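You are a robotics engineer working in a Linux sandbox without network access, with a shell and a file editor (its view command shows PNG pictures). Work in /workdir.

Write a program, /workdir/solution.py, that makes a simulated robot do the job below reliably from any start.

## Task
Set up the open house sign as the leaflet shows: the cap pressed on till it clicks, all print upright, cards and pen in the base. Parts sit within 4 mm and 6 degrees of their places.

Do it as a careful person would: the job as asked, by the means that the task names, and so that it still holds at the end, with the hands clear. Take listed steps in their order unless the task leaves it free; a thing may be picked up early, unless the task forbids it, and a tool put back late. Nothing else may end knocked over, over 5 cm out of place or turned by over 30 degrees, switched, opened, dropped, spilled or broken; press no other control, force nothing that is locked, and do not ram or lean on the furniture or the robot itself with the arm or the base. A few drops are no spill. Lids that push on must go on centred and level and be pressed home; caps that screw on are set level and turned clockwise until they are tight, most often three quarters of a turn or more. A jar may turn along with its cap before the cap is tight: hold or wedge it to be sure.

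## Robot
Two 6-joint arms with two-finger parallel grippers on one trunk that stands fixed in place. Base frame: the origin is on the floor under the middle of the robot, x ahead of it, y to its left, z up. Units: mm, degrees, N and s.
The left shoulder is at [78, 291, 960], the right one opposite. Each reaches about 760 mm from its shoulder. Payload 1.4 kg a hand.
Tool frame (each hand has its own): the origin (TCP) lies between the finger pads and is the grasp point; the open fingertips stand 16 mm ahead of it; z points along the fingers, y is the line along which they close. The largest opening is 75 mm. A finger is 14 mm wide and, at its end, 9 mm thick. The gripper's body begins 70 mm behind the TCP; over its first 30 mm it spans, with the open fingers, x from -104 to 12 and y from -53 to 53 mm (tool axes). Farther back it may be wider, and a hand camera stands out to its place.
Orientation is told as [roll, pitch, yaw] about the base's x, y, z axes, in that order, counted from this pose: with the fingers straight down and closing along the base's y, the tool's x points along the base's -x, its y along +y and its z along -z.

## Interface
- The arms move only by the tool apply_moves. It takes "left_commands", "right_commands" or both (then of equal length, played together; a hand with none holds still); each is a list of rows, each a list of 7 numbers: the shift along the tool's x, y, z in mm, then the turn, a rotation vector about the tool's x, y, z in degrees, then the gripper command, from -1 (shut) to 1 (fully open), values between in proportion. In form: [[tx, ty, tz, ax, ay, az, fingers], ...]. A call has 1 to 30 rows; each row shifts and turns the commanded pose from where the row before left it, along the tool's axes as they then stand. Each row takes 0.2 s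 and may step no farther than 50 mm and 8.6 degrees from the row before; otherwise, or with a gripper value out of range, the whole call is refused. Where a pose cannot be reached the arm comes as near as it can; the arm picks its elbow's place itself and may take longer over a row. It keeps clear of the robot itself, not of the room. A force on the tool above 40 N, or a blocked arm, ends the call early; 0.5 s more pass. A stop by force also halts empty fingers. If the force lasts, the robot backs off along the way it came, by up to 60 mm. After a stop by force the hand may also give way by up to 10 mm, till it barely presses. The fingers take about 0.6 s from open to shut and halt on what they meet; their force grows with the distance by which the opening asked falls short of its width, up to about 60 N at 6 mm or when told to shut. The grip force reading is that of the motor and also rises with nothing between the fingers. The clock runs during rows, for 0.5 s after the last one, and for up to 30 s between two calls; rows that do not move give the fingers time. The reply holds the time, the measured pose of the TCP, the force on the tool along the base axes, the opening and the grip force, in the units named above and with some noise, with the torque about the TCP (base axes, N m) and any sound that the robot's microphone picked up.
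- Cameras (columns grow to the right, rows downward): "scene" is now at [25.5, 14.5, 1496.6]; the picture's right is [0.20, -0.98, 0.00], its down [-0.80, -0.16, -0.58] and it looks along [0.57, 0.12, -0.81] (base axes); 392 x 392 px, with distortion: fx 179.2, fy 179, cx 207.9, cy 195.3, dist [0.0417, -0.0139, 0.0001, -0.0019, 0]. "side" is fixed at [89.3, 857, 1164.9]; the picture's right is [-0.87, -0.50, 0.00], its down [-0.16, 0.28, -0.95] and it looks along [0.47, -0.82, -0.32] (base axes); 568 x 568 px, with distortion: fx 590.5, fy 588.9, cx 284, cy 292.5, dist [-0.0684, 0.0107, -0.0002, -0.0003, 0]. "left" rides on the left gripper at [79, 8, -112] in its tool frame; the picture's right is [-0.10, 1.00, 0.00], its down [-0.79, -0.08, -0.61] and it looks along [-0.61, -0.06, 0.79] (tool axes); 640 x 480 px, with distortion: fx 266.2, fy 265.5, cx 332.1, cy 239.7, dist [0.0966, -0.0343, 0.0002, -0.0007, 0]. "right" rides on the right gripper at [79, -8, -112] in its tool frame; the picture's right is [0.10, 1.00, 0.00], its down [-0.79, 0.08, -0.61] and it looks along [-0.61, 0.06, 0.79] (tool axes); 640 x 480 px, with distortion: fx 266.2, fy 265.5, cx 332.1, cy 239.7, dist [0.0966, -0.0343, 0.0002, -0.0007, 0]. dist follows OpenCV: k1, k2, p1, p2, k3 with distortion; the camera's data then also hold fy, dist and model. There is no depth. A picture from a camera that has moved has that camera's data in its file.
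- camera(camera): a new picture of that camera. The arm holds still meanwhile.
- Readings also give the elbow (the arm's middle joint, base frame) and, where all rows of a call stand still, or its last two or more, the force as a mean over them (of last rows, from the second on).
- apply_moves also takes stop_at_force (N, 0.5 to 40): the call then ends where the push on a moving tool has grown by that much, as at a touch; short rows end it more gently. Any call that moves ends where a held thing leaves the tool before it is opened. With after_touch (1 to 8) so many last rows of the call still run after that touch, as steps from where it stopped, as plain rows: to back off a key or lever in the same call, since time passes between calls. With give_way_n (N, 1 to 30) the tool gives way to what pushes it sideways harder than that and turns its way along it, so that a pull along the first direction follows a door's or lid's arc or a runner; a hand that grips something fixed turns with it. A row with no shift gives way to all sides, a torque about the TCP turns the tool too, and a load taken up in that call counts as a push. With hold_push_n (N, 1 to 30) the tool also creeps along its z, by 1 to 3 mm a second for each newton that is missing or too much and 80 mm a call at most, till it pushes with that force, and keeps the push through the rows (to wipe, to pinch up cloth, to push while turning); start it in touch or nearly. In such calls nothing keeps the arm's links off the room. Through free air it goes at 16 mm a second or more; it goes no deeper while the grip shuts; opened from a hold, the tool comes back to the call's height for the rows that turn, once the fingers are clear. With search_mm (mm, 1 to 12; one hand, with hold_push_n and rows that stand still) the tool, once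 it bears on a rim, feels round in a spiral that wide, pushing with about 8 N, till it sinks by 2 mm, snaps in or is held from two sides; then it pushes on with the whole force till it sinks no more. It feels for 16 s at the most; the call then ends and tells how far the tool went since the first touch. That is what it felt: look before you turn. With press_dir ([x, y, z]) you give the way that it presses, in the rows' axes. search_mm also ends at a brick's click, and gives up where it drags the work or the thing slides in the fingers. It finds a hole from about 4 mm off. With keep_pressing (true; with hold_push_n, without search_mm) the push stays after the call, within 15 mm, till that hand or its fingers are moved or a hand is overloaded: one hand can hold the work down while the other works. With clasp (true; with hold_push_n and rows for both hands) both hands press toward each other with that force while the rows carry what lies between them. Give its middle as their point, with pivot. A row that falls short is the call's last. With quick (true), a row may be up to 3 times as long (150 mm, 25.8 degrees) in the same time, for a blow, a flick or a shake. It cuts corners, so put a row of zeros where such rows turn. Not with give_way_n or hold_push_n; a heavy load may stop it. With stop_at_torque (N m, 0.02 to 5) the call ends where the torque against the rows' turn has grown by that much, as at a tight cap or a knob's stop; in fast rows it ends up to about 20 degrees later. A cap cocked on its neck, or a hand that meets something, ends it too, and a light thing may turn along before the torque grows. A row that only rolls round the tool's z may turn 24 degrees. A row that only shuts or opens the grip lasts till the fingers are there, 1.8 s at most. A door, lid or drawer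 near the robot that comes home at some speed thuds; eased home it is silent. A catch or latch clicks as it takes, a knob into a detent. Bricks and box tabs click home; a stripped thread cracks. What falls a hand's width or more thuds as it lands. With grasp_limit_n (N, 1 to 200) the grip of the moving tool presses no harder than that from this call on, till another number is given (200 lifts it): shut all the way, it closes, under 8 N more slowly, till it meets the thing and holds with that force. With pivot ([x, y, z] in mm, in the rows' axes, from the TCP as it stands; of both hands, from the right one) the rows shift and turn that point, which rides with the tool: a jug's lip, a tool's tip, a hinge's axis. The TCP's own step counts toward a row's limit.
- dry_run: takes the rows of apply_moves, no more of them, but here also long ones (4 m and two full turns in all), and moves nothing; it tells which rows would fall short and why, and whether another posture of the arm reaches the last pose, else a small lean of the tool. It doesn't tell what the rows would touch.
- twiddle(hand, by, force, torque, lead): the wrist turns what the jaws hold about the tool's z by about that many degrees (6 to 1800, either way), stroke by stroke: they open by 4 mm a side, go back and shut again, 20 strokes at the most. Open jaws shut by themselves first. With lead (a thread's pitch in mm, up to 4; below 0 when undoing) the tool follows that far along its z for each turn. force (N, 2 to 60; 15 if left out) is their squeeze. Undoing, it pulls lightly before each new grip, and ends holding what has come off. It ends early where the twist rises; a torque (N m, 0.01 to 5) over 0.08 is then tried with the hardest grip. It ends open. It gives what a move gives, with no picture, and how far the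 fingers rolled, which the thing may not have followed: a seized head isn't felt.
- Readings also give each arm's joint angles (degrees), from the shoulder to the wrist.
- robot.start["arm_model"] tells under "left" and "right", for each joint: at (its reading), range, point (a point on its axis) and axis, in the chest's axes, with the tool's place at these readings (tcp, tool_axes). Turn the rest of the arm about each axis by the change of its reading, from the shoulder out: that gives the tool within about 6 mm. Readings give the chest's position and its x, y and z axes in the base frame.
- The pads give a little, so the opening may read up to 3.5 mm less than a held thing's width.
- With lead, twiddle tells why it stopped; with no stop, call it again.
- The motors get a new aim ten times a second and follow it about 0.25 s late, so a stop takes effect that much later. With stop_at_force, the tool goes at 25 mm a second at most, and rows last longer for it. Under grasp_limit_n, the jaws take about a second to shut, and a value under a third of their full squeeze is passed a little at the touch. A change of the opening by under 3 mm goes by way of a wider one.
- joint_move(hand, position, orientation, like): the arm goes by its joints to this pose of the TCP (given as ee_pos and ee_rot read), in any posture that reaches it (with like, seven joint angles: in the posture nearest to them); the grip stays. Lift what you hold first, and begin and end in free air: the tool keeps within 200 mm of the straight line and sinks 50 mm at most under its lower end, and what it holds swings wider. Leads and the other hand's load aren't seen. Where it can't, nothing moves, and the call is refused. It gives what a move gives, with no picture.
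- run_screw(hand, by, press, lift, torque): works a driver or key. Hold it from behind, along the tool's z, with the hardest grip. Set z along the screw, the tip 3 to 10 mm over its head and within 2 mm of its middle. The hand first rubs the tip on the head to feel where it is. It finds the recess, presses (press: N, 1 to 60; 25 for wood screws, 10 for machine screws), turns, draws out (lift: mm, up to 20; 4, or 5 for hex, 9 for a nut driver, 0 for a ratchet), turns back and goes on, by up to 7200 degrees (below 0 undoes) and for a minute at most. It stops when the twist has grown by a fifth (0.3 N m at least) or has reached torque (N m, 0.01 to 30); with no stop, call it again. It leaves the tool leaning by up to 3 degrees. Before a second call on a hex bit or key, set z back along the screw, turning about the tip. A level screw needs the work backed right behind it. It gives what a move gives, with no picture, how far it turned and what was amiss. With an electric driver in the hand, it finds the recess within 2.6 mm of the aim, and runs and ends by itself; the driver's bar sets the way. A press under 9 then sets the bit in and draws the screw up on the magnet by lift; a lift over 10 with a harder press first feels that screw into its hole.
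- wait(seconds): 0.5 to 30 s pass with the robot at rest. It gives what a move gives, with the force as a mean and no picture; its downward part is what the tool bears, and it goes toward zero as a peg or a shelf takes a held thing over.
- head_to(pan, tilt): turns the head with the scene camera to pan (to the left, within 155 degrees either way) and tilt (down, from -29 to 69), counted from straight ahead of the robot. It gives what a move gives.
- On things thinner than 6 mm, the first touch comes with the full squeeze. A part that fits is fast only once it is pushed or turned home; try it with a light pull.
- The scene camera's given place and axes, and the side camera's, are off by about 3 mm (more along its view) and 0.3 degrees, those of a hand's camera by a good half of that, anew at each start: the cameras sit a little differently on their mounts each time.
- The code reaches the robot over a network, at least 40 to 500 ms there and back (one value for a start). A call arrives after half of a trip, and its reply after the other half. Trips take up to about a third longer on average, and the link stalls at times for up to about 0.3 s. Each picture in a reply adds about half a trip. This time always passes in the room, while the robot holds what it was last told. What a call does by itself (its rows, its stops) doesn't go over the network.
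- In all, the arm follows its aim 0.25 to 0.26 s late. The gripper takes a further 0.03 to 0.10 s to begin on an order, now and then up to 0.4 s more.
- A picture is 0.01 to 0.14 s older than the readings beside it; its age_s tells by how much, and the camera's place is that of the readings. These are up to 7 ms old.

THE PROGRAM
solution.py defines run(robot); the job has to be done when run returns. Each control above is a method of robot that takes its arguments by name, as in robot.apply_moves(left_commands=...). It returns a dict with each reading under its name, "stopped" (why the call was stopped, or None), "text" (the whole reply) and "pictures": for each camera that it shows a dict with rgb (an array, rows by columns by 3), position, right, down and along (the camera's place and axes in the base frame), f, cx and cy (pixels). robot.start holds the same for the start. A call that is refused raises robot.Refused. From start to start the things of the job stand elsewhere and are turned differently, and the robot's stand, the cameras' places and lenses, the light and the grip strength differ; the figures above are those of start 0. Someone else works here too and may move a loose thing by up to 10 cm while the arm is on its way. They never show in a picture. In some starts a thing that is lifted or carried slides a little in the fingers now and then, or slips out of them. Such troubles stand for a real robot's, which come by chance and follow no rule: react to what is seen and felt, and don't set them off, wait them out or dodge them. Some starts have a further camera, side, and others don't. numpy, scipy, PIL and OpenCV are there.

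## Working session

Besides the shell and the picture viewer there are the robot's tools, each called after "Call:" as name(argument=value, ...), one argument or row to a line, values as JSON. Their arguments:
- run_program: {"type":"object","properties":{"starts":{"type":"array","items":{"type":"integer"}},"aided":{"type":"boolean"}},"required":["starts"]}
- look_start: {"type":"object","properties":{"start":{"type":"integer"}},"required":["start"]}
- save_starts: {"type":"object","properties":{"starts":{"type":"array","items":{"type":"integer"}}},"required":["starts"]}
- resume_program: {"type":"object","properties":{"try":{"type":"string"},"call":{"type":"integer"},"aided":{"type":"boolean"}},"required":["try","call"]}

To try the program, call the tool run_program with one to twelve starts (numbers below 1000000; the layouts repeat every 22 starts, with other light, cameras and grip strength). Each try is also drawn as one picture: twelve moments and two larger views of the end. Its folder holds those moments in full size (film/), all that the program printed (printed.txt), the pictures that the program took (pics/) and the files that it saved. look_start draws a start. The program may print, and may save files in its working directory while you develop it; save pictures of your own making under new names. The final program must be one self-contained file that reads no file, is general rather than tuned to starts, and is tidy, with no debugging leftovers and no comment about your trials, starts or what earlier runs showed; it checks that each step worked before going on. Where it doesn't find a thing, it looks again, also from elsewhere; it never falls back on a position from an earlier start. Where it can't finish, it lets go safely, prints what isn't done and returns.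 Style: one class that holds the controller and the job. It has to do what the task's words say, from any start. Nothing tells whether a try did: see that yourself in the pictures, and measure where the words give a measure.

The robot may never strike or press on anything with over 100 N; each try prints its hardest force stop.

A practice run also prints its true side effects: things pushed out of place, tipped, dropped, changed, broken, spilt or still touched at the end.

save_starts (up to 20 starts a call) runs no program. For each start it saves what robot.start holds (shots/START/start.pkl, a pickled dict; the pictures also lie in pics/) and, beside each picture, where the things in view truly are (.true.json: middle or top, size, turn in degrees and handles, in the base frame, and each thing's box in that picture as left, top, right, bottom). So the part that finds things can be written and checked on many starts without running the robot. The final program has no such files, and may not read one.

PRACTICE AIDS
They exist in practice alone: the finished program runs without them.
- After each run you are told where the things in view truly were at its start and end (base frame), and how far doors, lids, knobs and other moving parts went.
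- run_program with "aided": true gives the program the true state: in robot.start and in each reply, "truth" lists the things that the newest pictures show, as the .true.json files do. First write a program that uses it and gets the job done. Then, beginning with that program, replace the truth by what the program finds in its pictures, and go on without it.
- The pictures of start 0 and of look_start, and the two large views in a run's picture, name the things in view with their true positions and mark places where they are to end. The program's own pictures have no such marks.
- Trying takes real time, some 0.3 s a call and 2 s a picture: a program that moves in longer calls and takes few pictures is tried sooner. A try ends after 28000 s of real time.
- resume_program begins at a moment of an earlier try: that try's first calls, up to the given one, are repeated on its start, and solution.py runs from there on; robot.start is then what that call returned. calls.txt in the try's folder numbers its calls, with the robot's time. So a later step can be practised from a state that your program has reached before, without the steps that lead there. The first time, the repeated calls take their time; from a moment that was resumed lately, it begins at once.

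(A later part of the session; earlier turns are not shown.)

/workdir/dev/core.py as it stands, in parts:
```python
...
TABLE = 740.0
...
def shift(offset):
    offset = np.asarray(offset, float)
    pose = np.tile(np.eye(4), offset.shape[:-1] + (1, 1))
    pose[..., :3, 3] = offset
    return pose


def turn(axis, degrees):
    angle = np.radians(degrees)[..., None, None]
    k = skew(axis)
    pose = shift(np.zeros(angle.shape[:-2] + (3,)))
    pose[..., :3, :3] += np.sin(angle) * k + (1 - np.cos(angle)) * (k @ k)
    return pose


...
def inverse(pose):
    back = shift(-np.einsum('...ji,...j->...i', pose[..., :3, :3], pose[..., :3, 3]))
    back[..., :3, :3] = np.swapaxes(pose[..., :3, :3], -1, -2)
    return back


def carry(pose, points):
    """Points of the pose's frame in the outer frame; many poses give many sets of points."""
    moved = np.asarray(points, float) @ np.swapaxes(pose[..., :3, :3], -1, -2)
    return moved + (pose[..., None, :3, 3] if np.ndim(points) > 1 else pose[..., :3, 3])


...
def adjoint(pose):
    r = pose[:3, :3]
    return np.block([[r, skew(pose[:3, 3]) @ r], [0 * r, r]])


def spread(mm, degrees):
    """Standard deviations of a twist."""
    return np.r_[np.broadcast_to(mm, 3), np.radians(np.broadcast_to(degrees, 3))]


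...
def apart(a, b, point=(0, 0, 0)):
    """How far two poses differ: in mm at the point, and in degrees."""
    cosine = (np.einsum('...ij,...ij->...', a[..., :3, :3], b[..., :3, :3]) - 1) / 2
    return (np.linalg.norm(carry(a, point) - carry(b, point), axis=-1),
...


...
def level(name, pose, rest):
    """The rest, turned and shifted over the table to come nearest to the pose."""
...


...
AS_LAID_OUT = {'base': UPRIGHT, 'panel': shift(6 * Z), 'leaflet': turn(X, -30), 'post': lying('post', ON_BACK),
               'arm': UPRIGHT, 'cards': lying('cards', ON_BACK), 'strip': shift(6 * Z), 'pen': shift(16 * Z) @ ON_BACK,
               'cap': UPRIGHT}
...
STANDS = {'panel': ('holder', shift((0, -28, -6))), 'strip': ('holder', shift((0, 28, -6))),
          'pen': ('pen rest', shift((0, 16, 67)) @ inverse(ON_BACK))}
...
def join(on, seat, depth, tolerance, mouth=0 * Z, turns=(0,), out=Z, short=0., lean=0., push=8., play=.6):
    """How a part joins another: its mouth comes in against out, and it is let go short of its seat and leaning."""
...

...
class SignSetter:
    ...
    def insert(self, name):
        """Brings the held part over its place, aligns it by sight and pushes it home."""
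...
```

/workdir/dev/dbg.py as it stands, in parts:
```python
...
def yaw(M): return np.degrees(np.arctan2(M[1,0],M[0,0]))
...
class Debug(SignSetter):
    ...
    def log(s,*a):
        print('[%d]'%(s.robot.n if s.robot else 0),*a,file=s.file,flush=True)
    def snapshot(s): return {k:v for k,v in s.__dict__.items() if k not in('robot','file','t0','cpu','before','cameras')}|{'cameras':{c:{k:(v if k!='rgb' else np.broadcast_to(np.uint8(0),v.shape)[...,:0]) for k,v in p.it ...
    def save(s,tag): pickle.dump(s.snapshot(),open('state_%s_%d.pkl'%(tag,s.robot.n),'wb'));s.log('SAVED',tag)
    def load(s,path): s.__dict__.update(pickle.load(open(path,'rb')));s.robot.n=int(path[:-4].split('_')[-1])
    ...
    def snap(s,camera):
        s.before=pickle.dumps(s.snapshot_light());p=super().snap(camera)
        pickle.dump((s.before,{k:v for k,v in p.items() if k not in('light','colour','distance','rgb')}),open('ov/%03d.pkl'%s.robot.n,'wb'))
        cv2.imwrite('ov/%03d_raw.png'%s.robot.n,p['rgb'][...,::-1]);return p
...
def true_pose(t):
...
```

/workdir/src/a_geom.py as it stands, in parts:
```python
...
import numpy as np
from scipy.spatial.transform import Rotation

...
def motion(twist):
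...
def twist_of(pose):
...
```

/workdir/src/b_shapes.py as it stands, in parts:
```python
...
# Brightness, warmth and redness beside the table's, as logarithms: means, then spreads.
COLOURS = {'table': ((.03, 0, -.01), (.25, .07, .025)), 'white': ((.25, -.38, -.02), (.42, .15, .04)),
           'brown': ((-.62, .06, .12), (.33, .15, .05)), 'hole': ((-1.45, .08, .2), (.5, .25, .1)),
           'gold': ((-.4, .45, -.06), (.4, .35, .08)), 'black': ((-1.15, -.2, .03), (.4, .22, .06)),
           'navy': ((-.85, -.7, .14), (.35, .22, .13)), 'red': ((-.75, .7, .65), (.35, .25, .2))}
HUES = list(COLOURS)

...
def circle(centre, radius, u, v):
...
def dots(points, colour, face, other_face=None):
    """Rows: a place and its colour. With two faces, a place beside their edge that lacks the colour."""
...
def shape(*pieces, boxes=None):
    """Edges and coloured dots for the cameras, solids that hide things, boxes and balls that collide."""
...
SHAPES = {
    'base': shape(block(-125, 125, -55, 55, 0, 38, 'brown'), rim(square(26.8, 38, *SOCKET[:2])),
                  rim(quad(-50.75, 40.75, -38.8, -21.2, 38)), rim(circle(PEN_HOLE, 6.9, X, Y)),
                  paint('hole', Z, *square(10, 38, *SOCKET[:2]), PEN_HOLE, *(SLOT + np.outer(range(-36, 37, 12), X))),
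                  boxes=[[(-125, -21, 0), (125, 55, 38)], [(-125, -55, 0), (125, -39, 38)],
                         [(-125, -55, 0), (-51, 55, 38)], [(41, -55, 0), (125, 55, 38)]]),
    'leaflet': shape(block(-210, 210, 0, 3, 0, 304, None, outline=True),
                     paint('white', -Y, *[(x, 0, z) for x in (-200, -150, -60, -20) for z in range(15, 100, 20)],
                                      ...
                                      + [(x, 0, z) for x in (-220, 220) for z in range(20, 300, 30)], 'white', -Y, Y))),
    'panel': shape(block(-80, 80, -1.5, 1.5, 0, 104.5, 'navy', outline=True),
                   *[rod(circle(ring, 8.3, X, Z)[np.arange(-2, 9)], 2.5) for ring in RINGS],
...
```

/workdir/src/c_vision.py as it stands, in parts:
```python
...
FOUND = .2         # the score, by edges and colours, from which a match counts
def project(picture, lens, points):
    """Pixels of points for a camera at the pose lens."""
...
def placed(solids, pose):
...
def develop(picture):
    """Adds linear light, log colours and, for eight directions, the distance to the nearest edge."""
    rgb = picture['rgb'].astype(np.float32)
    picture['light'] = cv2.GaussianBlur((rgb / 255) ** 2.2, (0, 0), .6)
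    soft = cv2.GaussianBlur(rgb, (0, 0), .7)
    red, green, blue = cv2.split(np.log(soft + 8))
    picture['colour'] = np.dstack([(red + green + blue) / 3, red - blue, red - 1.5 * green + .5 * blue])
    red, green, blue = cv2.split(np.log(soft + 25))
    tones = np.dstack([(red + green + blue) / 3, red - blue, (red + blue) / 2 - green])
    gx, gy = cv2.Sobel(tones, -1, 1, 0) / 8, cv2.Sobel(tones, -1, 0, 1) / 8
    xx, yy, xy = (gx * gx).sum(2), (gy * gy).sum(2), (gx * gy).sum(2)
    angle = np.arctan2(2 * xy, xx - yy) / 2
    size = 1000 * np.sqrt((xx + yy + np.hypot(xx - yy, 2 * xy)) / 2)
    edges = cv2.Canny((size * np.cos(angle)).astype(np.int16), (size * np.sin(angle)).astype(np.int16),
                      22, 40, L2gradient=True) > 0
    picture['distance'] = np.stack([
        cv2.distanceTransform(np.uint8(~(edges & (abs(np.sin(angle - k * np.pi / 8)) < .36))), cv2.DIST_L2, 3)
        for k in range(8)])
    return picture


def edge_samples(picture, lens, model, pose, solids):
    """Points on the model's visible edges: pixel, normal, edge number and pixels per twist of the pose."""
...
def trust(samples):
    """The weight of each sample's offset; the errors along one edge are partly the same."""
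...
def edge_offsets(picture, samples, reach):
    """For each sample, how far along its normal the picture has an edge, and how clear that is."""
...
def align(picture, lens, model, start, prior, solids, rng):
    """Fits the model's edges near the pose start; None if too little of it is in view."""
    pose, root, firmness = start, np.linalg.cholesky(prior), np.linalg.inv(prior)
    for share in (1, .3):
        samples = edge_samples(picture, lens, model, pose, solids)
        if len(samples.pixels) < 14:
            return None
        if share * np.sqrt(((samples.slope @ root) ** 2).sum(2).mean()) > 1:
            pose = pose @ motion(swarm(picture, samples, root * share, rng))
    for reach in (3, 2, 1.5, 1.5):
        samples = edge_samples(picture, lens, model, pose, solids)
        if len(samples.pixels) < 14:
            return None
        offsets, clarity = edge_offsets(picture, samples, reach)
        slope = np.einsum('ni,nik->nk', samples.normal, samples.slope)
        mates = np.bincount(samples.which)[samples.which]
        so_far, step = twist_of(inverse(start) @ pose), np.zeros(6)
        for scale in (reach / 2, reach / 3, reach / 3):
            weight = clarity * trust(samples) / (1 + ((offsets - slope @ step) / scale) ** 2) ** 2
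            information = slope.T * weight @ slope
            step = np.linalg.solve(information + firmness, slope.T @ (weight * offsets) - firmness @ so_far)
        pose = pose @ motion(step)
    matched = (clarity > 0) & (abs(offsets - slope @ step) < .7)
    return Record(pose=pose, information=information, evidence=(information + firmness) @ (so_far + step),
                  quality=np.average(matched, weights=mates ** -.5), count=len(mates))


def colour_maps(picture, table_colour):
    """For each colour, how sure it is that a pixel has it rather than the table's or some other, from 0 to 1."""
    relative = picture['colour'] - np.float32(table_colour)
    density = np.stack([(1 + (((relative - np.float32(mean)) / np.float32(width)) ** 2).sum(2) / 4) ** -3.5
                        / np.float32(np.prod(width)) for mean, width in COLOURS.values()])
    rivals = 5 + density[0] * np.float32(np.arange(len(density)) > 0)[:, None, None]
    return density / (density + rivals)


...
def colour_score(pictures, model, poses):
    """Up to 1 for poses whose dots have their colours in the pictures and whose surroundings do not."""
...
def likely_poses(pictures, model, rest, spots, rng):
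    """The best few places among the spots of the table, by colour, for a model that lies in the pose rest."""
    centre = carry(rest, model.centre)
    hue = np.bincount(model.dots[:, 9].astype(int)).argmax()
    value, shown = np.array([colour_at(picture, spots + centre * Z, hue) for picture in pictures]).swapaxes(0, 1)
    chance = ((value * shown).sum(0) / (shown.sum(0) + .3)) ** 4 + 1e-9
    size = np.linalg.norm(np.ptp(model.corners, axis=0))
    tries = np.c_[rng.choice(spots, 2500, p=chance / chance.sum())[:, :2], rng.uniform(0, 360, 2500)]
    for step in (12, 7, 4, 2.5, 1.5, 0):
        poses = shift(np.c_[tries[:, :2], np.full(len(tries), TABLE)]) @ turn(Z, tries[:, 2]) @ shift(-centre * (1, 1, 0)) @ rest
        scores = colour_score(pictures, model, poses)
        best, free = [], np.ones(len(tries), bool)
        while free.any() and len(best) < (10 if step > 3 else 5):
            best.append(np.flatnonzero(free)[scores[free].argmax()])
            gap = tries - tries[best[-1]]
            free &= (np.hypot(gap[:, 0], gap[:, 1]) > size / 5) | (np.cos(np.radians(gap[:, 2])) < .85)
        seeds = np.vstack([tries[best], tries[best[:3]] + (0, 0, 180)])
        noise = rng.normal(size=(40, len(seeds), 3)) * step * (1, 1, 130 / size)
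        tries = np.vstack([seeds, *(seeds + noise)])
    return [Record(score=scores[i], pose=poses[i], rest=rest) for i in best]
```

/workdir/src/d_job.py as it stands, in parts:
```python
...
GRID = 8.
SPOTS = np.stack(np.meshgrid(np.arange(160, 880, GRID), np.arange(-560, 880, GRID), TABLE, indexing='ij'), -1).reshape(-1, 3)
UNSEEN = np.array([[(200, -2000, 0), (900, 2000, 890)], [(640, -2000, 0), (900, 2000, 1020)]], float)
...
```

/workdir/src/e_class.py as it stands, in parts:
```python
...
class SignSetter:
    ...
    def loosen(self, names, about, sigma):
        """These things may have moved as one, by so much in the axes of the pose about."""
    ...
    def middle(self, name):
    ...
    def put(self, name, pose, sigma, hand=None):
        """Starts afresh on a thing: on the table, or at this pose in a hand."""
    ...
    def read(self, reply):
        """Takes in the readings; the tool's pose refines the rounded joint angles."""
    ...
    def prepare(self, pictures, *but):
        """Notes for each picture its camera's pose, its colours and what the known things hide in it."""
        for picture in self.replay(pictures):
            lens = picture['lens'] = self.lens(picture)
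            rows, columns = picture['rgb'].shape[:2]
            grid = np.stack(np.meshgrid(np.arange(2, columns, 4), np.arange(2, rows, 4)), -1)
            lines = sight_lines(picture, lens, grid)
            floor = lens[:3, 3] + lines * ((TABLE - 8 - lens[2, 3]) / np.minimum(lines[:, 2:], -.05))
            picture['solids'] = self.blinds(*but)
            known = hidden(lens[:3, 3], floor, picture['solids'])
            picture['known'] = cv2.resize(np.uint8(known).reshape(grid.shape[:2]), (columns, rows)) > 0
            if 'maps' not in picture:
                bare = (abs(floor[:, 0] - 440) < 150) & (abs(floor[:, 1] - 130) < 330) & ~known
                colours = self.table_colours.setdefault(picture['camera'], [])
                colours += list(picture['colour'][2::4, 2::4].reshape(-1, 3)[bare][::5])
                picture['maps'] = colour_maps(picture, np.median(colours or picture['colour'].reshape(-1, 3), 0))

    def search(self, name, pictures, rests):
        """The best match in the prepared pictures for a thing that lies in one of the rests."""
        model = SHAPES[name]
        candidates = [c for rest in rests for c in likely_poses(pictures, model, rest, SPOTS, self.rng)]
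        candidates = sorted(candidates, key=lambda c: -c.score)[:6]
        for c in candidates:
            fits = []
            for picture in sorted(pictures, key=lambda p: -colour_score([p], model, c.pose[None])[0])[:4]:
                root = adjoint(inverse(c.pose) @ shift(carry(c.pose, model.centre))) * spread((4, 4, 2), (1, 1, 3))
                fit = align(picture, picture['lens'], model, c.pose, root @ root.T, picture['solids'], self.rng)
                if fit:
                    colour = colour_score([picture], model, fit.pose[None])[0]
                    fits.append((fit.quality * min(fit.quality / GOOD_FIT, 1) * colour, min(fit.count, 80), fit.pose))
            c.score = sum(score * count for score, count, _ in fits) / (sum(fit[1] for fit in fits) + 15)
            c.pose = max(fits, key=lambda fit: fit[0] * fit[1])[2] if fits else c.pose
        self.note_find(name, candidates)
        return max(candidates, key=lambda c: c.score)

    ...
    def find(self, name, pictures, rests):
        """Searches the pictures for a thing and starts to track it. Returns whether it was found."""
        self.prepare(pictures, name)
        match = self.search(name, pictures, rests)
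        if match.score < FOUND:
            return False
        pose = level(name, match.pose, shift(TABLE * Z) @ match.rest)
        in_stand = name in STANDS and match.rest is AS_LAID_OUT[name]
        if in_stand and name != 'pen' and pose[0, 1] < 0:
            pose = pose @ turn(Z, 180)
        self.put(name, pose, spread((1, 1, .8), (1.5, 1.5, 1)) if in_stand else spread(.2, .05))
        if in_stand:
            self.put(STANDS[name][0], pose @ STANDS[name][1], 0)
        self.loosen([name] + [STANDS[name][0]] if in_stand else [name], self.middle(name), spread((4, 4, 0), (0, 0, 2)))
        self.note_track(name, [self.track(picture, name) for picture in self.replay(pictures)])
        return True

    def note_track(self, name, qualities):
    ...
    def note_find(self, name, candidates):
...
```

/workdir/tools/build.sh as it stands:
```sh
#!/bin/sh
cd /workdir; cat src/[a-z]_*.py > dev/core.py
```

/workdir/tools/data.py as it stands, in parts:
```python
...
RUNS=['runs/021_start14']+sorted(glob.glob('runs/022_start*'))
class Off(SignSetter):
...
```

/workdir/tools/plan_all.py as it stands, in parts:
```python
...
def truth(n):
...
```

View /workdir/view/a.png

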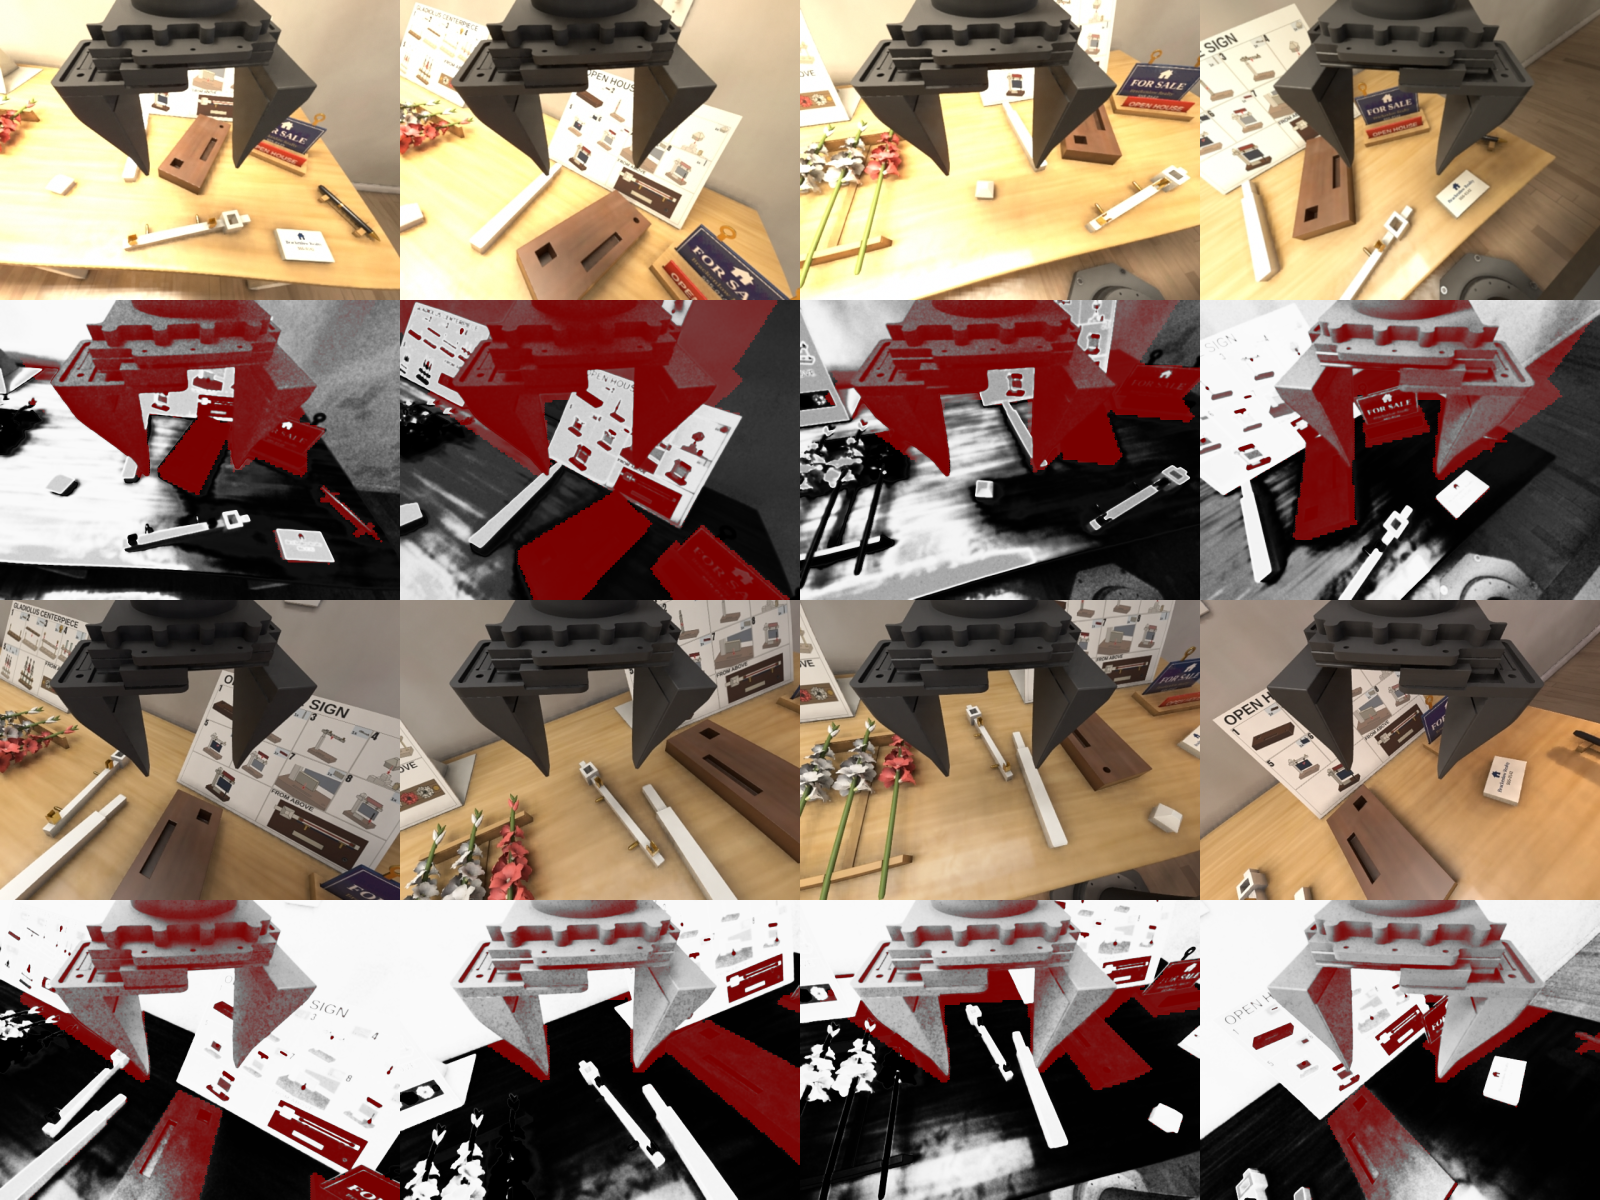

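```bash
cd /workdir; python3 - <<'E'
p='src/b_shapes.py';s=open(p).read()
s=s.replace("'white': ((.25, -.38, -.02), (.42, .15, .04)),\n","'paper': ((.25, -.38, -.02), (.42, .15, .04)),\n")
s=s.replace("HUES = list(COLOURS)","HUES = list(COLOURS) + ['white']")
a=s.index("    'leaflet': shape(");b=s.index("    'panel': shape(")
s=s[:a]+s[a:b].replace("'white'","'paper'")+s[b:]
open(p,'w').write(s)
p='src/c_vision.py';s=open(p).read()
s=s.replace('''rather than the table's or some other, from 0 to 1."""
''','''rather than the table's or some other, from 0 to 1.

    The white parts are told by being cooler than what is around them, for the table's sheen is white too.
    """
''')
s=s.replace('''    return density / (density + rivals)
''','''    warmth = relative[..., 1].clip(max=0)
    size = int(75 * picture['f'] / max(picture['lens'][2, 3] - TABLE, 200)) | 1
    cooler = cv2.morphologyEx(warmth, cv2.MORPH_CLOSE, np.ones((size, size), np.uint8)) - warmth
    white = (cooler / .2 - .3).clip(0, 1) * (3 + 2.5 * relative[..., 0]).clip(0, 1) * (2 - 14 * relative[..., 2]).clip(0, 1)
    return np.vstack([density / (density + rivals), white[None]])
''')
s=s.replace('''    centre = carry(rest, model.centre)
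    hue = np.bincount(model.dots[:, 9].astype(int)).argmax()
''','''    hue = np.bincount(model.dots[:, 9].astype(int)).argmax()
    centre = carry(rest, np.median(model.dots[(model.dots[:, 9] == hue) & (model.dots[:, 10] > 0), :3], 0))
''')
s=s.replace("    tries = np.c_[rng.choice(spots, 2500, p=chance / chance.sum())[:, :2], rng.uniform(0, 360, 2500)]\n",
"    tries = rng.choice(spots, 4000, p=chance / chance.sum()) * (1, 1, 0) + rng.uniform(-1, 1, (4000, 3)) * (5, 5, 180)\n")
s=s.replace("(10 if step > 3 else 5)","(16 if step > 3 else 6)")
open(p,'w').write(s)
p='src/e_class.py';s=open(p).read()
s=s.replace("""< 330) & ~known
""","""< 330) & ~known
                bare &= picture['rgb'][2::4, 2::4].max(2).ravel() < 250
""")
s=s.replace("""            fits = []
            for picture in sorted(""","""            fits, stand = [], self.stand_under(name, c.pose, c.rest)
            for picture in sorted(""")
s=s.replace("""                fit = align(picture, picture['lens'], model, c.pose, root @ root.T, picture['solids'], self.rng)
""","""                solids = np.vstack([picture['solids']] + [placed(SHAPES[key].solids, at) for key, at in stand.items()])
                fit = align(picture, picture['lens'], model, c.pose, root @ root.T, solids, self.rng)
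""")
s=s.replace("""    def search(self, name""","""    @staticmethod
    def stand_under(name, pose, rest):
        \"\"\"The stand that a part in this rest sits in, if any, with its pose.\"\"\"
        return {STANDS[name][0]: pose @ STANDS[name][1]} if name in STANDS and rest is AS_LAID_OUT[name] else {}

    def search(self, name""")
old=s[s.index("        self.prepare(pictures, name)\n        match"):s.index("        self.note_track(name, [")]
new='''        self.prepare(pictures, name, *STANDS.get(name, ())[:1])
        match = self.search(name, pictures, rests)
        if match.score < FOUND:
            return False
        pose = level(name, match.pose, shift(TABLE * Z) @ match.rest)
        if name in ('panel', 'strip') and pose[0, 1] < 0:
            pose = pose @ turn(Z, 180)
        stand = self.stand_under(name, pose, match.rest)
        self.put(name, pose, spread((1, 1, .8), (1.5, 1.5, 1)) if stand else spread(.2, .05))
        for key in stand:
            self.put(key, stand[key], 0)
        self.loosen([name, *stand], self.middle(name), spread((4, 4, 0), (0, 0, 2)))
'''
s=s.replace(old,new)
open(p,'w').write(s)
E
sh tools/build.sh
cat > tools/fall.sh <<'E'
(python3 tools/fnd.py 14,100,101,102,103,104,105 > /tmp/f1 2>&1 & python3 tools/fnd.py 106,107,108,109,110,111 > /tmp/f2 2>&1; wait); cat /tmp/f1 /tmp/f2
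E
sh tools/fall.sh
```

```text
start14 True 7s bas 50/7/31 pan 42/2/40 lea 12/10/0 MISS pos 15/9/8 MISS arm 5/2/0 MISS car 54/15/52 str 15/10/15 MISS pen 36/15/15 cap 30/10/30 BAD base 9 1 BAD panel 9 1 29s
start100 True 9s bas 49/18/33 pan 36/9/35 lea 46/18/0 pos 45/27/13 arm 45/19/15 car 63/0/57 str 22/9/22 pen 15/11/11 MISS cap 59/0/56 31s
start101 True 7s bas 56/7/31 pan 36/9/34 lea 36/19/0 pos 29/9/15 arm 12/4/4 MISS car 56/14/47 str 25/9/20 pen 23/9/8 cap 8/0/6 MISS 33s
start102 True 9s bas 40/3/30 pan 47/10/45 lea 11/9/0 MISS pos 30/16/10 arm 5/5/0 MISS car 55/6/52 str 25/12/24 pen 36/22/22 cap 56/0/56 BAD base 10 1 BAD post 11 1 BAD panel 9 1 BAD strip 9 0 BAD cap 10 1 31s
start103 True 7s bas 44/13/23 pan 38/6/36 lea 58/13/0 pos 43/26/22 arm 33/6/12 car 49/8/44 str 28/13/28 pen 31/28/28 cap 47/0/34 29s
start104 True 6s bas 49/6/28 pan 41/9/40 lea 57/15/0 pos 44/32/22 arm 47/9/16 car 55/2/50 str 22/10/21 pen 19/12/12 MISS cap 60/0/59 28s
start105 True 6s bas 41/12/30 pan 33/6/31 lea 51/10/0 pos 50/40/32 arm 45/9/15 car 57/15/54 str 21/12/17 pen 30/10/10 cap 54/0/54 24s
start106 True 6s bas 59/9/38 pan 36/9/33 lea 49/12/0 pos 48/22/16 arm 47/21/13 car 56/13/52 str 16/8/8 MISS pen 15/4/4 MISS cap 47/0/46 29s
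start107 True 8s bas 49/8/28 pan 44/7/42 lea 20/15/0 pos 39/19/17 arm 39/5/13 car 61/24/55 str 25/15/21 pen 21/14/14 cap 55/0/55 33s
start108 True 7s bas 55/13/31 pan 34/7/30 lea 51/12/0 pos 47/22/28 arm 36/8/11 car 64/12/58 str 28/12/25 pen 33/19/14 cap 43/0/43 37s
start109 True 9s bas 49/10/30 pan 41/7/41 lea 52/12/0 pos 50/33/24 arm 24/6/6 car 57/16/53 str 22/14/21 pen 39/16/16 cap 57/0/56 33s
start110 True 6s bas 45/14/31 pan 31/7/29 lea 49/14/0 pos 36/15/11 arm 40/13/10 car 59/0/54 str 25/15/25 pen 19/8/8 MISS cap 54/0/53 27s
start111 False 8s bas 54/8/29 pan 48/12/45 lea 28/15/0 pos 53/36/25 arm 41/12/12 car 61/21/57 str 28/19/27 pen 28/14/14 cap 50/0/49 28s
```

```bash
cd /workdir; cat > tools/dia.py <<'E'
import sys; sys.path.insert(0,'tools')
from data import *
np.set_printoptions(precision=2)
for arg in sys.argv[1:]:
  st,n=arg.split(':');run=[r for r in RUNS if r.split('start')[1]==st][0]
  s=Off(run);s.__dict__.update(pickle.load(open(run+'/found.pkl','rb')));s.table_colours={}
  s.prepare(s.pictures,n,*STANDS.get(n,())[:1]);m=SHAPES[n]
  M=s.pose['base']@inverse(true_pose(s.truth['base'])[1])@true_pose(s.truth[n])[1]
  print(arg,'true',carry(M,m.centre)[:2],'colour %.2f'%colour_score(s.pictures,m,M[None])[0],' found',' '.join('%.2f(%d,%d,%d)'%(c.score,*carry(c.pose,m.centre)[:2],yaw(c.pose)) for c in likely_poses(s.pictures,m,AS_LAID_OUT[n],SPOTS,s.rng)))
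  o=[]
  for p in s.pictures:
    root=adjoint(inverse(M)@shift(carry(M,m.centre)))*spread((4,4,2),(1,1,3))
    solids=np.vstack([p['solids']]+[placed(SHAPES[k].solids,a) for k,a in s.stand_under(n,M,AS_LAID_OUT[n]).items()])
    f=align(p,p['lens'],m,M,root@root.T,solids,s.rng)
    o.append('%.2f'%colour_score([p],m,M[None])[0]+('>%.2f q%.2f n%d d%d'%(colour_score([p],m,f.pose[None])[0],f.quality,f.count,apart(f.pose,M,m.centre)[0]) if f else ''))
  print('   ',' | '.join(o))
E
python3 tools/dia.py 102:arm 14:arm 14:post 101:arm 101:cap 100:pen 106:pen 106:strip 14:strip
```

```text
102:arm true [313.41 193.99] colour 0.42  found 0.50(319,195,103) 0.34(697,312,91) 0.33(806,837,0) 0.33(746,852,175) 0.32(711,950,92) 0.31(686,305,-87)
    0.30>0.33 q0.80 n135 d0 | -0.50 | -0.50 | 0.37>0.37 q0.93 n90 d1 | -0.30 | -0.50 | 0.26>0.21 q0.94 n54 d1 | 0.16>0.13 q0.83 n102 d0 | 0.26>0.22 q0.97 n57 d0
14:arm true [316.69 195.12] colour 0.43  found 0.51(322,196,105) 0.37(530,366,-176) 0.36(546,355,3) 0.32(324,150,-74) 0.32(602,357,2) 0.28(746,845,176)
    0.29>0.29 q0.73 n137 d1 | -0.50 | -0.50 | 0.36>0.35 q0.77 n90 d0 | -0.36 | -0.50 | 0.20>0.24 q0.98 n54 d1 | 0.25>0.17 q0.83 n102 d1 | 0.31>0.20 q0.95 n55 d1
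14:post true [536.96 356.99] colour 0.44  found 0.46(481,355,93) 0.42(704,24,86) 0.39(500,357,-86) 0.38(820,844,-94) 0.37(330,159,16) 0.37(338,134,-164)
    0.16>0.09 q0.41 n36 d3 | 0.36>0.32 q0.52 n106 d2 | 0.53>0.56 q0.49 n102 d1 | 0.25>0.39 q0.52 n72 d2 | -0.50 | -0.04>-0.03 q0.89 n26 d1 | 0.22>0.28 q0.76 n75 d2 | 0.25>0.30 q0.75 n92 d2 | 0.37>0.35 q0.79 n42 d1
101:arm true [470.81 497.33] colour 0.38  found 0.54(769,180,-95) 0.50(776,138,86) 0.48(918,276,-8) 0.40(753,37,-98) 0.33(398,517,177) 0.33(815,891,174)
    0.23>0.26 q0.68 n90 d2 | 0.17>0.17 q0.76 n75 d1 | 0.14>0.20 q0.46 n99 d2 | 0.24>0.20 q0.62 n108 d2 | -0.50 | -0.50 | -0.06 | -0.30 | 0.30>0.25 q0.83 n39 d1
101:cap true [423.22 611.59] colour 0.59  found 0.82(427,616,167) 0.82(427,616,-12) 0.81(427,617,-101) 0.81(427,616,75) 0.72(427,617,-46) 0.71(427,618,42)
    0.31>0.36 q0.61 n17 d2 | -0.38 | -0.26 | 0.58>0.61 q0.37 n59 d1 | -0.50 | -0.50 | -0.50 | -0.50 | 0.58
100:pen true [ 456.55 -289.16] colour 0.32  found 0.42(459,-290,-108) 0.41(384,620,1) 0.40(522,746,-82) 0.36(480,-298,71) 0.35(517,745,93) 0.33(383,640,-178)
    0.43 | -0.50 | -0.50 | -0.50 | 0.16>0.29 q0.74 n30 d0 | 0.16>0.15 q0.94 n27 d0 | 0.08 | -0.50 | 0.16
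106:pen true [ 476.45 -265.89] colour 0.37  found 0.60(482,-270,-115) 0.46(501,-278,65) 0.43(465,95,-130) 0.40(479,83,50) 0.36(561,17,-129) 0.29(428,656,178)
    0.41 | -0.50 | -0.50 | -0.50 | 0.25>0.36 q0.69 n31 d1 | 0.10>0.21 q0.71 n38 d1 | -0.10 | -0.50 | 0.28
106:strip true [ 636.37 -196.38] colour 0.38  found 0.55(638,-201,-107) 0.55(638,-201,72) 0.43(649,-167,72) 0.43(700,-186,-60) 0.42(650,-163,-107) 0.39(628,-232,72)
    0.15 | 0.09 | 0.24 | 0.20 | 0.20 | 0.28>0.31 q0.92 n19 d0 | 0.01 | -0.50 | 0.32
14:strip true [530.87 -21.14] colour 0.48  found 0.60(531,-21,-115) 0.59(532,-22,63) 0.42(518,-50,-114) 0.42(518,-50,65) 0.37(558,30,-116) 0.37(558,31,62)
    0.30 | 0.28 | 0.13 | 0.24>0.25 q1.00 n16 d1 | 0.43>0.34 q1.00 n23 d1 | 0.37>0.24 q1.00 n27 d1 | 0.33>0.00 q0.89 n16 d5 | 0.30>0.07 q0.80 n26 d5 | 0.36
```

```bash
cd /workdir; cat > tools/bloom.py <<'E'
import sys; sys.path.insert(0,'tools')
from data import *
np.set_printoptions(precision=2)
ims=[]
for st in sys.argv[1:]:
  run=[r for r in RUNS if r.split('start')[1]==st][0]
  s=Off(run);s.__dict__.update(pickle.load(open(run+'/found.pkl','rb')));s.table_colours={}
  s.prepare(s.pictures,*s.pose);R={}
  for n in ('base','post','arm','cap','cards'):
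    m=SHAPES[n];M=s.pose['base']@inverse(true_pose(s.truth['base'])[1])@true_pose(s.truth[n])[1]
    for p in s.pictures[:8]:
      root=adjoint(inverse(M)@shift(carry(M,m.centre)))*spread((3,3,1),(.3,.3,1))
      f=align(p,p['lens'],m,M,root@root.T,p['solids'],s.rng)
      if not f: continue
      e=edge_samples(p,p['lens'],m,f.pose,p['solids']);o,c=edge_offsets(p,e,2.5)
      g=[cv2.remap(p['light'].mean(2),np.float32(e.pixels+e.normal*(o[:,None]+k))[None],None,1)[0] for k in(-2,2)]
      k=(c>.5)&(abs(np.log((g[1]+.01)/(g[0]+.01)))>.15)
      R.setdefault((p['camera'],n=='base'),[]).extend((o*np.sign(g[0]-g[1]))[k])
      if (st,n,p['camera']) in(('101','cap','left'),('14','post','left'),('101','arm','left')) and f.count>50 and len(ims)<6:
        im=cv2.resize(p['rgb'][...,::-1],None,fx=4,fy=4,interpolation=cv2.INTER_CUBIC)
        for u,oo,cc in zip(e.pixels,o,c): cv2.circle(im,tuple(np.rint(u*4+1.5).astype(int)),1,(0,200,0) if cc>0 and abs(oo)<.7 else (255,0,255),-1)
        ims.append(cv2.getRectSubPix(im,(400,400),tuple(np.median(e.pixels,0)*4)))
  print(st,' '.join('%s %s %s'%(k[0],'base' if k[1] else 'white',np.percentile(v,[20,50,80])) for k,v in sorted(R.items())))
while len(ims)<6: ims.append(ims[0]*0)
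cv2.imwrite('view/a.png',np.vstack([np.hstack(ims[:3]),np.hstack(ims[3:])]))
E
python3 tools/bloom.py 101 14 100 105 108 109
```

```text
101 left white [-0.15  0.18  0.89] left base [-0.2  -0.04  0.13] right white [-0.21 -0.06  0.05] right base [-0.3  -0.12  0.01]
14 left white [-0.16  0.15  0.68] left base [-0.29 -0.03  0.14] right white [-0.31 -0.04  0.21] right base [-0.2  -0.05  0.07]
100 left white [-0.3  -0.06  0.11] left base [-0.13 -0.01  0.1 ] right white [-0.31 -0.09  0.  ] right base [-0.12 -0.    0.11]
105 left white [-0.26 -0.07  0.13] left base [-0.14 -0.02  0.11] right white [-0.42 -0.12 -0.  ] right base [-0.09  0.01  0.12]
108 left white [-0.32 -0.08  0.04] left base [-0.17 -0.01  0.13] right white [-0.25 -0.08  0.06] right base [-0.29 -0.08  0.04]
109 left white [-0.31 -0.07  0.08] left base [-0.23 -0.03  0.12] right white [-0.23 -0.1   0.03] right base [-0.28 -0.09  0.02]
```

View /workdir/view/a.png

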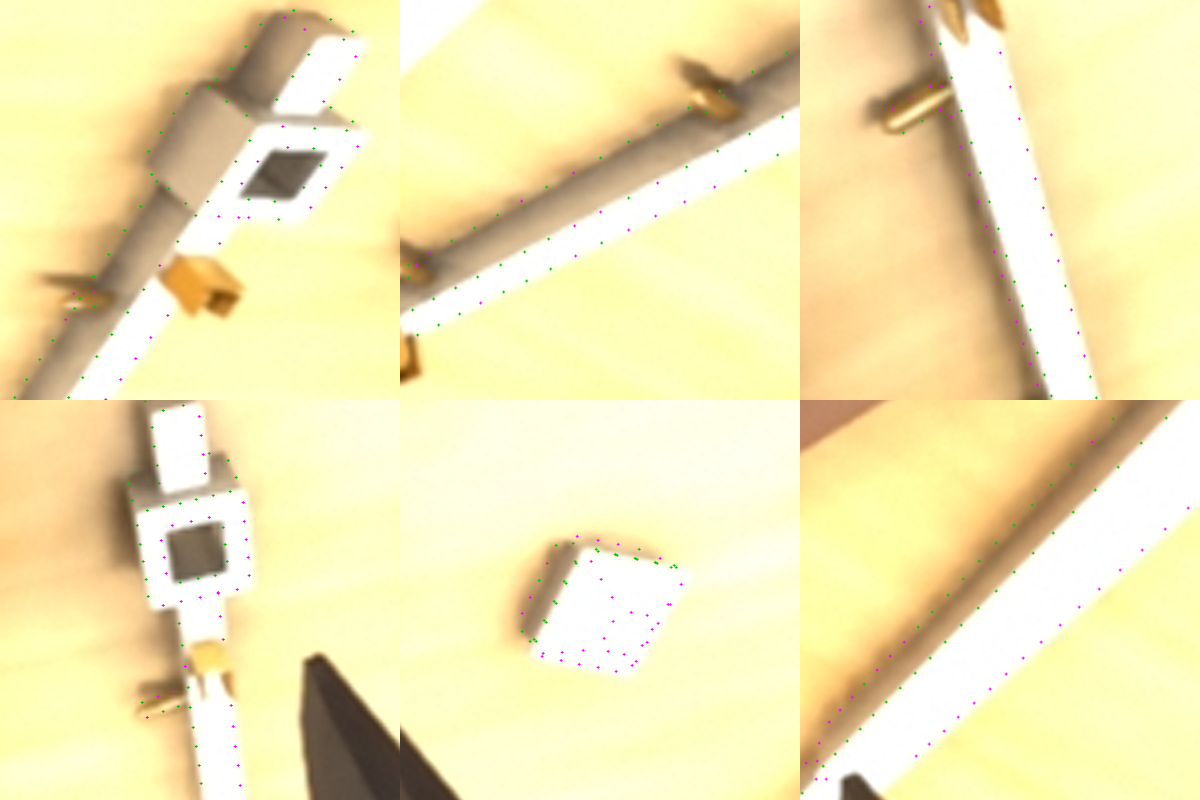

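```bash
cd /workdir; python3 - <<'E'
p='src/c_vision.py';s=open(p).read()
a=s.index("    for reach in (3, 2, 1.5, 1.5):");b=s.index("def colour_maps(")
s=s[:a]+'''    glare = 0.     # how far burnt-out white spreads, beyond the usual half pixel, is fitted with the pose
    for reach in (3, 2, 1.5, 1.5):
        samples = edge_samples(picture, lens, model, pose, solids)
        behind, ahead = [picture['burnt'][tuple(np.rint(samples.pixels + side * samples.normal).astype(int).T[::-1])]
                         for side in (-2.2, 2.2)]
        telling = behind * ahead == 0
        if telling.sum() < 14:
            return None
        samples.pixels += samples.normal * (behind - ahead)[:, None] * (.5 + glare)
        offsets, clarity = edge_offsets(picture, samples, reach)
        slope = np.c_[np.einsum('ni,nik->nk', samples.normal, samples.slope), behind - ahead]
        so_far, step = np.r_[twist_of(inverse(start) @ pose), glare], np.zeros(7)
        for scale in (reach / 2, reach / 3, reach / 3):
            weight = telling * clarity * trust(samples) / (1 + ((offsets - slope @ step) / scale) ** 2) ** 2
            total = slope.T * weight @ slope + firmness
            step = np.linalg.solve(total, slope.T @ (weight * offsets) - firmness @ so_far)
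        pose, glare = pose @ motion(step[:6]), glare + step[6]
    total = total[:6, :6] - np.outer(total[6, :6], total[6, :6]) / total[6, 6]
    matched = (clarity > 0) & (abs(offsets - slope @ step) < .7)
    return Record(pose=pose, information=total - firmness[:6, :6], evidence=total @ (so_far + step)[:6], count=telling.sum(),
                  quality=np.average(matched, weights=telling * np.bincount(samples.which)[samples.which] ** -.5))


'''+s[b:]
s=s.replace("    pose, root, firmness = start, np.linalg.cholesky(prior), np.linalg.inv(prior)\n",
"    pose, root, firmness = start, np.linalg.cholesky(prior), block_diag(np.linalg.inv(prior), .4 ** -2)\n")
s=s.replace('''    rgb = picture['rgb'].astype(np.float32)
''','''    rgb = picture['rgb'].astype(np.float32)
    picture['burnt'] = np.float32(rgb.min(2) > 248)
''').replace("Adds linear light, log colours and,","Adds the burnt-out pixels, linear light, log colours and,")
a=s.index("    chance = ((value")
s=s[:a]+'''    chance = ((value * shown).sum(0) / (shown.sum(0) + 1)) ** 3 + 1e-9
    extent = np.ptp(carry(rest, model.corners), axis=0)[:2]
    size = np.hypot(*extent)
    tries = rng.choice(spots, 3000, p=chance / chance.sum()) * (1, 1, 0) + rng.uniform(-1, 1, (3000, 3)) * (5, 5, 180)
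    for step in (14, 10, 7, 4, 2.5, 1.5, 0):
        poses = shift(np.c_[tries[:, :2], np.full(len(tries), TABLE)]) @ turn(Z, tries[:, 2]) @ shift(-centre * (1, 1, 0)) @ rest
        scores = colour_score(pictures, model, poses)
        best, free = [], np.ones(len(tries), bool)
        while free.any() and len(best) < (14 if step > 5 else 7):
            best.append(np.flatnonzero(free)[scores[free].argmax()])
            gap = tries - tries[best[-1]]
            free &= (np.hypot(gap[:, 0], gap[:, 1]) > size / 4) | (np.cos(np.radians(gap[:, 2])) < .85)
        seeds = np.vstack([tries[best], tries[best[:3]] + (0, 0, 180)])
        noise = rng.normal(size=(len(seeds), 40, 3)) * rng.uniform(size=(len(seeds), 40, 3)) * step
        noise = carry(turn(Z, seeds[:, 2]), noise * np.r_[.6 + extent / 60, 150 / size])
        tries = np.vstack([seeds, *(seeds[:, None] + noise)])
    return [Record(score=scores[i], pose=poses[i], rest=rest) for i in best]

'''
open(p,'w').write(s)
p='src/a_geom.py';s=open(p).read()
s=s.replace("from scipy.spatial.transform","from scipy.linalg import block_diag\nfrom scipy.spatial.transform")
open(p,'w').write(s)
p='src/e_class.py';s=open(p).read()
a=s.index("                if fit:\n                    colour =");b=s.index("        self.note_find(name, candidates)")
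s=s[:a]+'''                fits += [fit] if fit else []
            counts = np.array([min(fit.count, 80) for fit in fits])
            merits = counts * np.array([fit.quality for fit in fits]) ** 2
            if fits:
                c.pose = fits[merits.argmax()].pose
                c.score = max(c.score, colour_score(pictures, model, c.pose[None])[0])
            c.score *= merits.sum() / (counts.sum() + 12)
'''+s[b:]
open(p,'w').write(s)
p='src/d_job.py';s=open(p).read()
s=s.replace("np.arange(160, 880, GRID), np.arange(-560, 880, GRID)","np.arange(180, 800, GRID), np.arange(-500, 800, GRID)")
open(p,'w').write(s)
E
sed -i "s/k not in('light','colour','distance','maps','floor','hands')/k not in('light','colour','distance','maps','known','burnt','solids')/; s/k not in('light','colour','distance','rgb')/k not in('light','colour','distance','rgb','burnt')/" dev/dbg.py
sh tools/build.sh; sh tools/fall.sh
```

```text
start14 False 8s bas 27/3/9 pan 58/6/56 lea 7/7/0 MISS pos 30/10/15 arm 35/9/9 car 58/13/54 str 37/0/37 pen 38/18/18 cap 44/0/42 29s
start100 True 6s bas 52/7/24 pan 43/15/42 lea 54/16/0 pos 44/22/11 arm 51/18/12 car 71/11/66 str 32/16/31 pen 24/16/16 cap 62/0/57 26s
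start101 False 6s bas 34/6/20 pan 45/7/43 lea 50/14/0 pos 31/20/16 arm 31/12/6 car 67/0/63 str 35/18/31 pen 38/7/12 cap 45/0/44 26s
start102 True 5s bas 37/4/21 pan 61/9/60 lea 57/9/0 pos 36/17/20 arm 39/11/11 car 67/18/62 str 50/17/49 pen 46/19/19 cap 70/0/60 BAD base 9 1 BAD post 9 1 BAD panel 9 0 BAD strip 8 1 BAD cap 9 1 24s
start103 True 5s bas 51/5/19 pan 49/6/47 lea 68/7/0 pos 46/22/19 arm 37/10/14 car 46/15/44 str 46/18/45 pen 43/27/27 cap 41/0/41 22s
start104 True 5s bas 62/4/23 pan 48/10/43 lea 38/9/0 pos 56/29/20 arm 52/12/14 car 59/11/54 str 33/12/33 pen 20/13/11 cap 66/0/56 23s
start105 True 4s bas 42/10/24 pan 47/7/44 lea 10/8/0 MISS pos 46/38/16 arm 47/8/13 car 57/9/55 str 28/20/26 pen 37/20/20 cap 58/0/57 21s
start106 True 8s bas 69/7/31 pan 52/7/51 lea 43/10/0 pos 51/28/0 arm 52/21/9 car 56/14/52 str 28/8/28 pen 19/18/12 MISS cap 53/0/52 BAD cap 9 1 27s
start107 True 6s bas 53/0/26 pan 50/8/50 lea 55/11/0 pos 42/15/11 arm 43/6/12 car 68/16/64 str 35/13/34 pen 26/15/15 cap 56/0/52 27s
start108 True 5s bas 63/9/25 pan 46/7/39 lea 57/10/0 pos 51/15/23 arm 46/9/9 car 77/17/72 str 48/22/45 pen 36/11/11 cap 48/0/47 25s
start109 True 6s bas 37/3/12 pan 44/7/42 lea 52/12/0 pos 46/29/13 arm 46/21/10 car 54/11/50 str 25/16/25 pen 34/19/19 cap 57/7/54 BAD panel 10 2 BAD strip 16 1 BAD pen 11 1 23s
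start110 True 5s bas 54/25/25 pan 43/7/41 lea 44/11/0 pos 45/19/0 arm 43/12/12 car 79/13/74 str 34/7/34 pen 26/17/17 cap 58/0/50 BAD base 10 0 BAD post 11 1 BAD arm 12 0 BAD panel 8 0 BAD strip 9 1 BAD cards 9 0 BAD pen 10 0 BAD cap 10 0 22s
start111 False 5s bas 48/4/15 pan 53/12/53 lea 51/11/0 pos 60/35/16 arm 46/10/12 car 61/18/55 str 49/23/49 pen 47/19/19 cap 55/0/53 BAD cards 2 180 23s
```

```bash
cd /workdir; python3 - <<'E'
import sys; sys.path.insert(0,'tools')
from data import *
t=[]
for st,k in(('110',6),('108',6),('111',6),('111',4),('14',6),('101',0)):
  run=[r for r in RUNS if r.split('start')[1]==st][0]
  s=Off(run);s.__dict__.update(pickle.load(open(run+'/found.pkl','rb')));s.table_colours={}
  s.prepare(s.pictures);p=s.pictures[k]
  x,z=np.meshgrid(np.arange(-50,50,.25),np.arange(56,-5,-.25))
  t.append(cv2.remap(p['rgb'][...,::-1],np.float32(project(p,p['lens'],carry(s.pose['cards'],np.stack([x,0*x-8,z],-1)))),None,cv2.INTER_CUBIC))
a=np.vstack([np.hstack(t[:3]),np.hstack(t[3:])])
b=np.hstack([cv2.resize(cv2.imread('runs/019_start1/ov/%d_raw.png'%i)[::-1,::-1],(600,450)) for i in(304,354)])
cv2.imwrite('view/a.png',np.vstack([a,b]))
E
```

```text
(no output)
```

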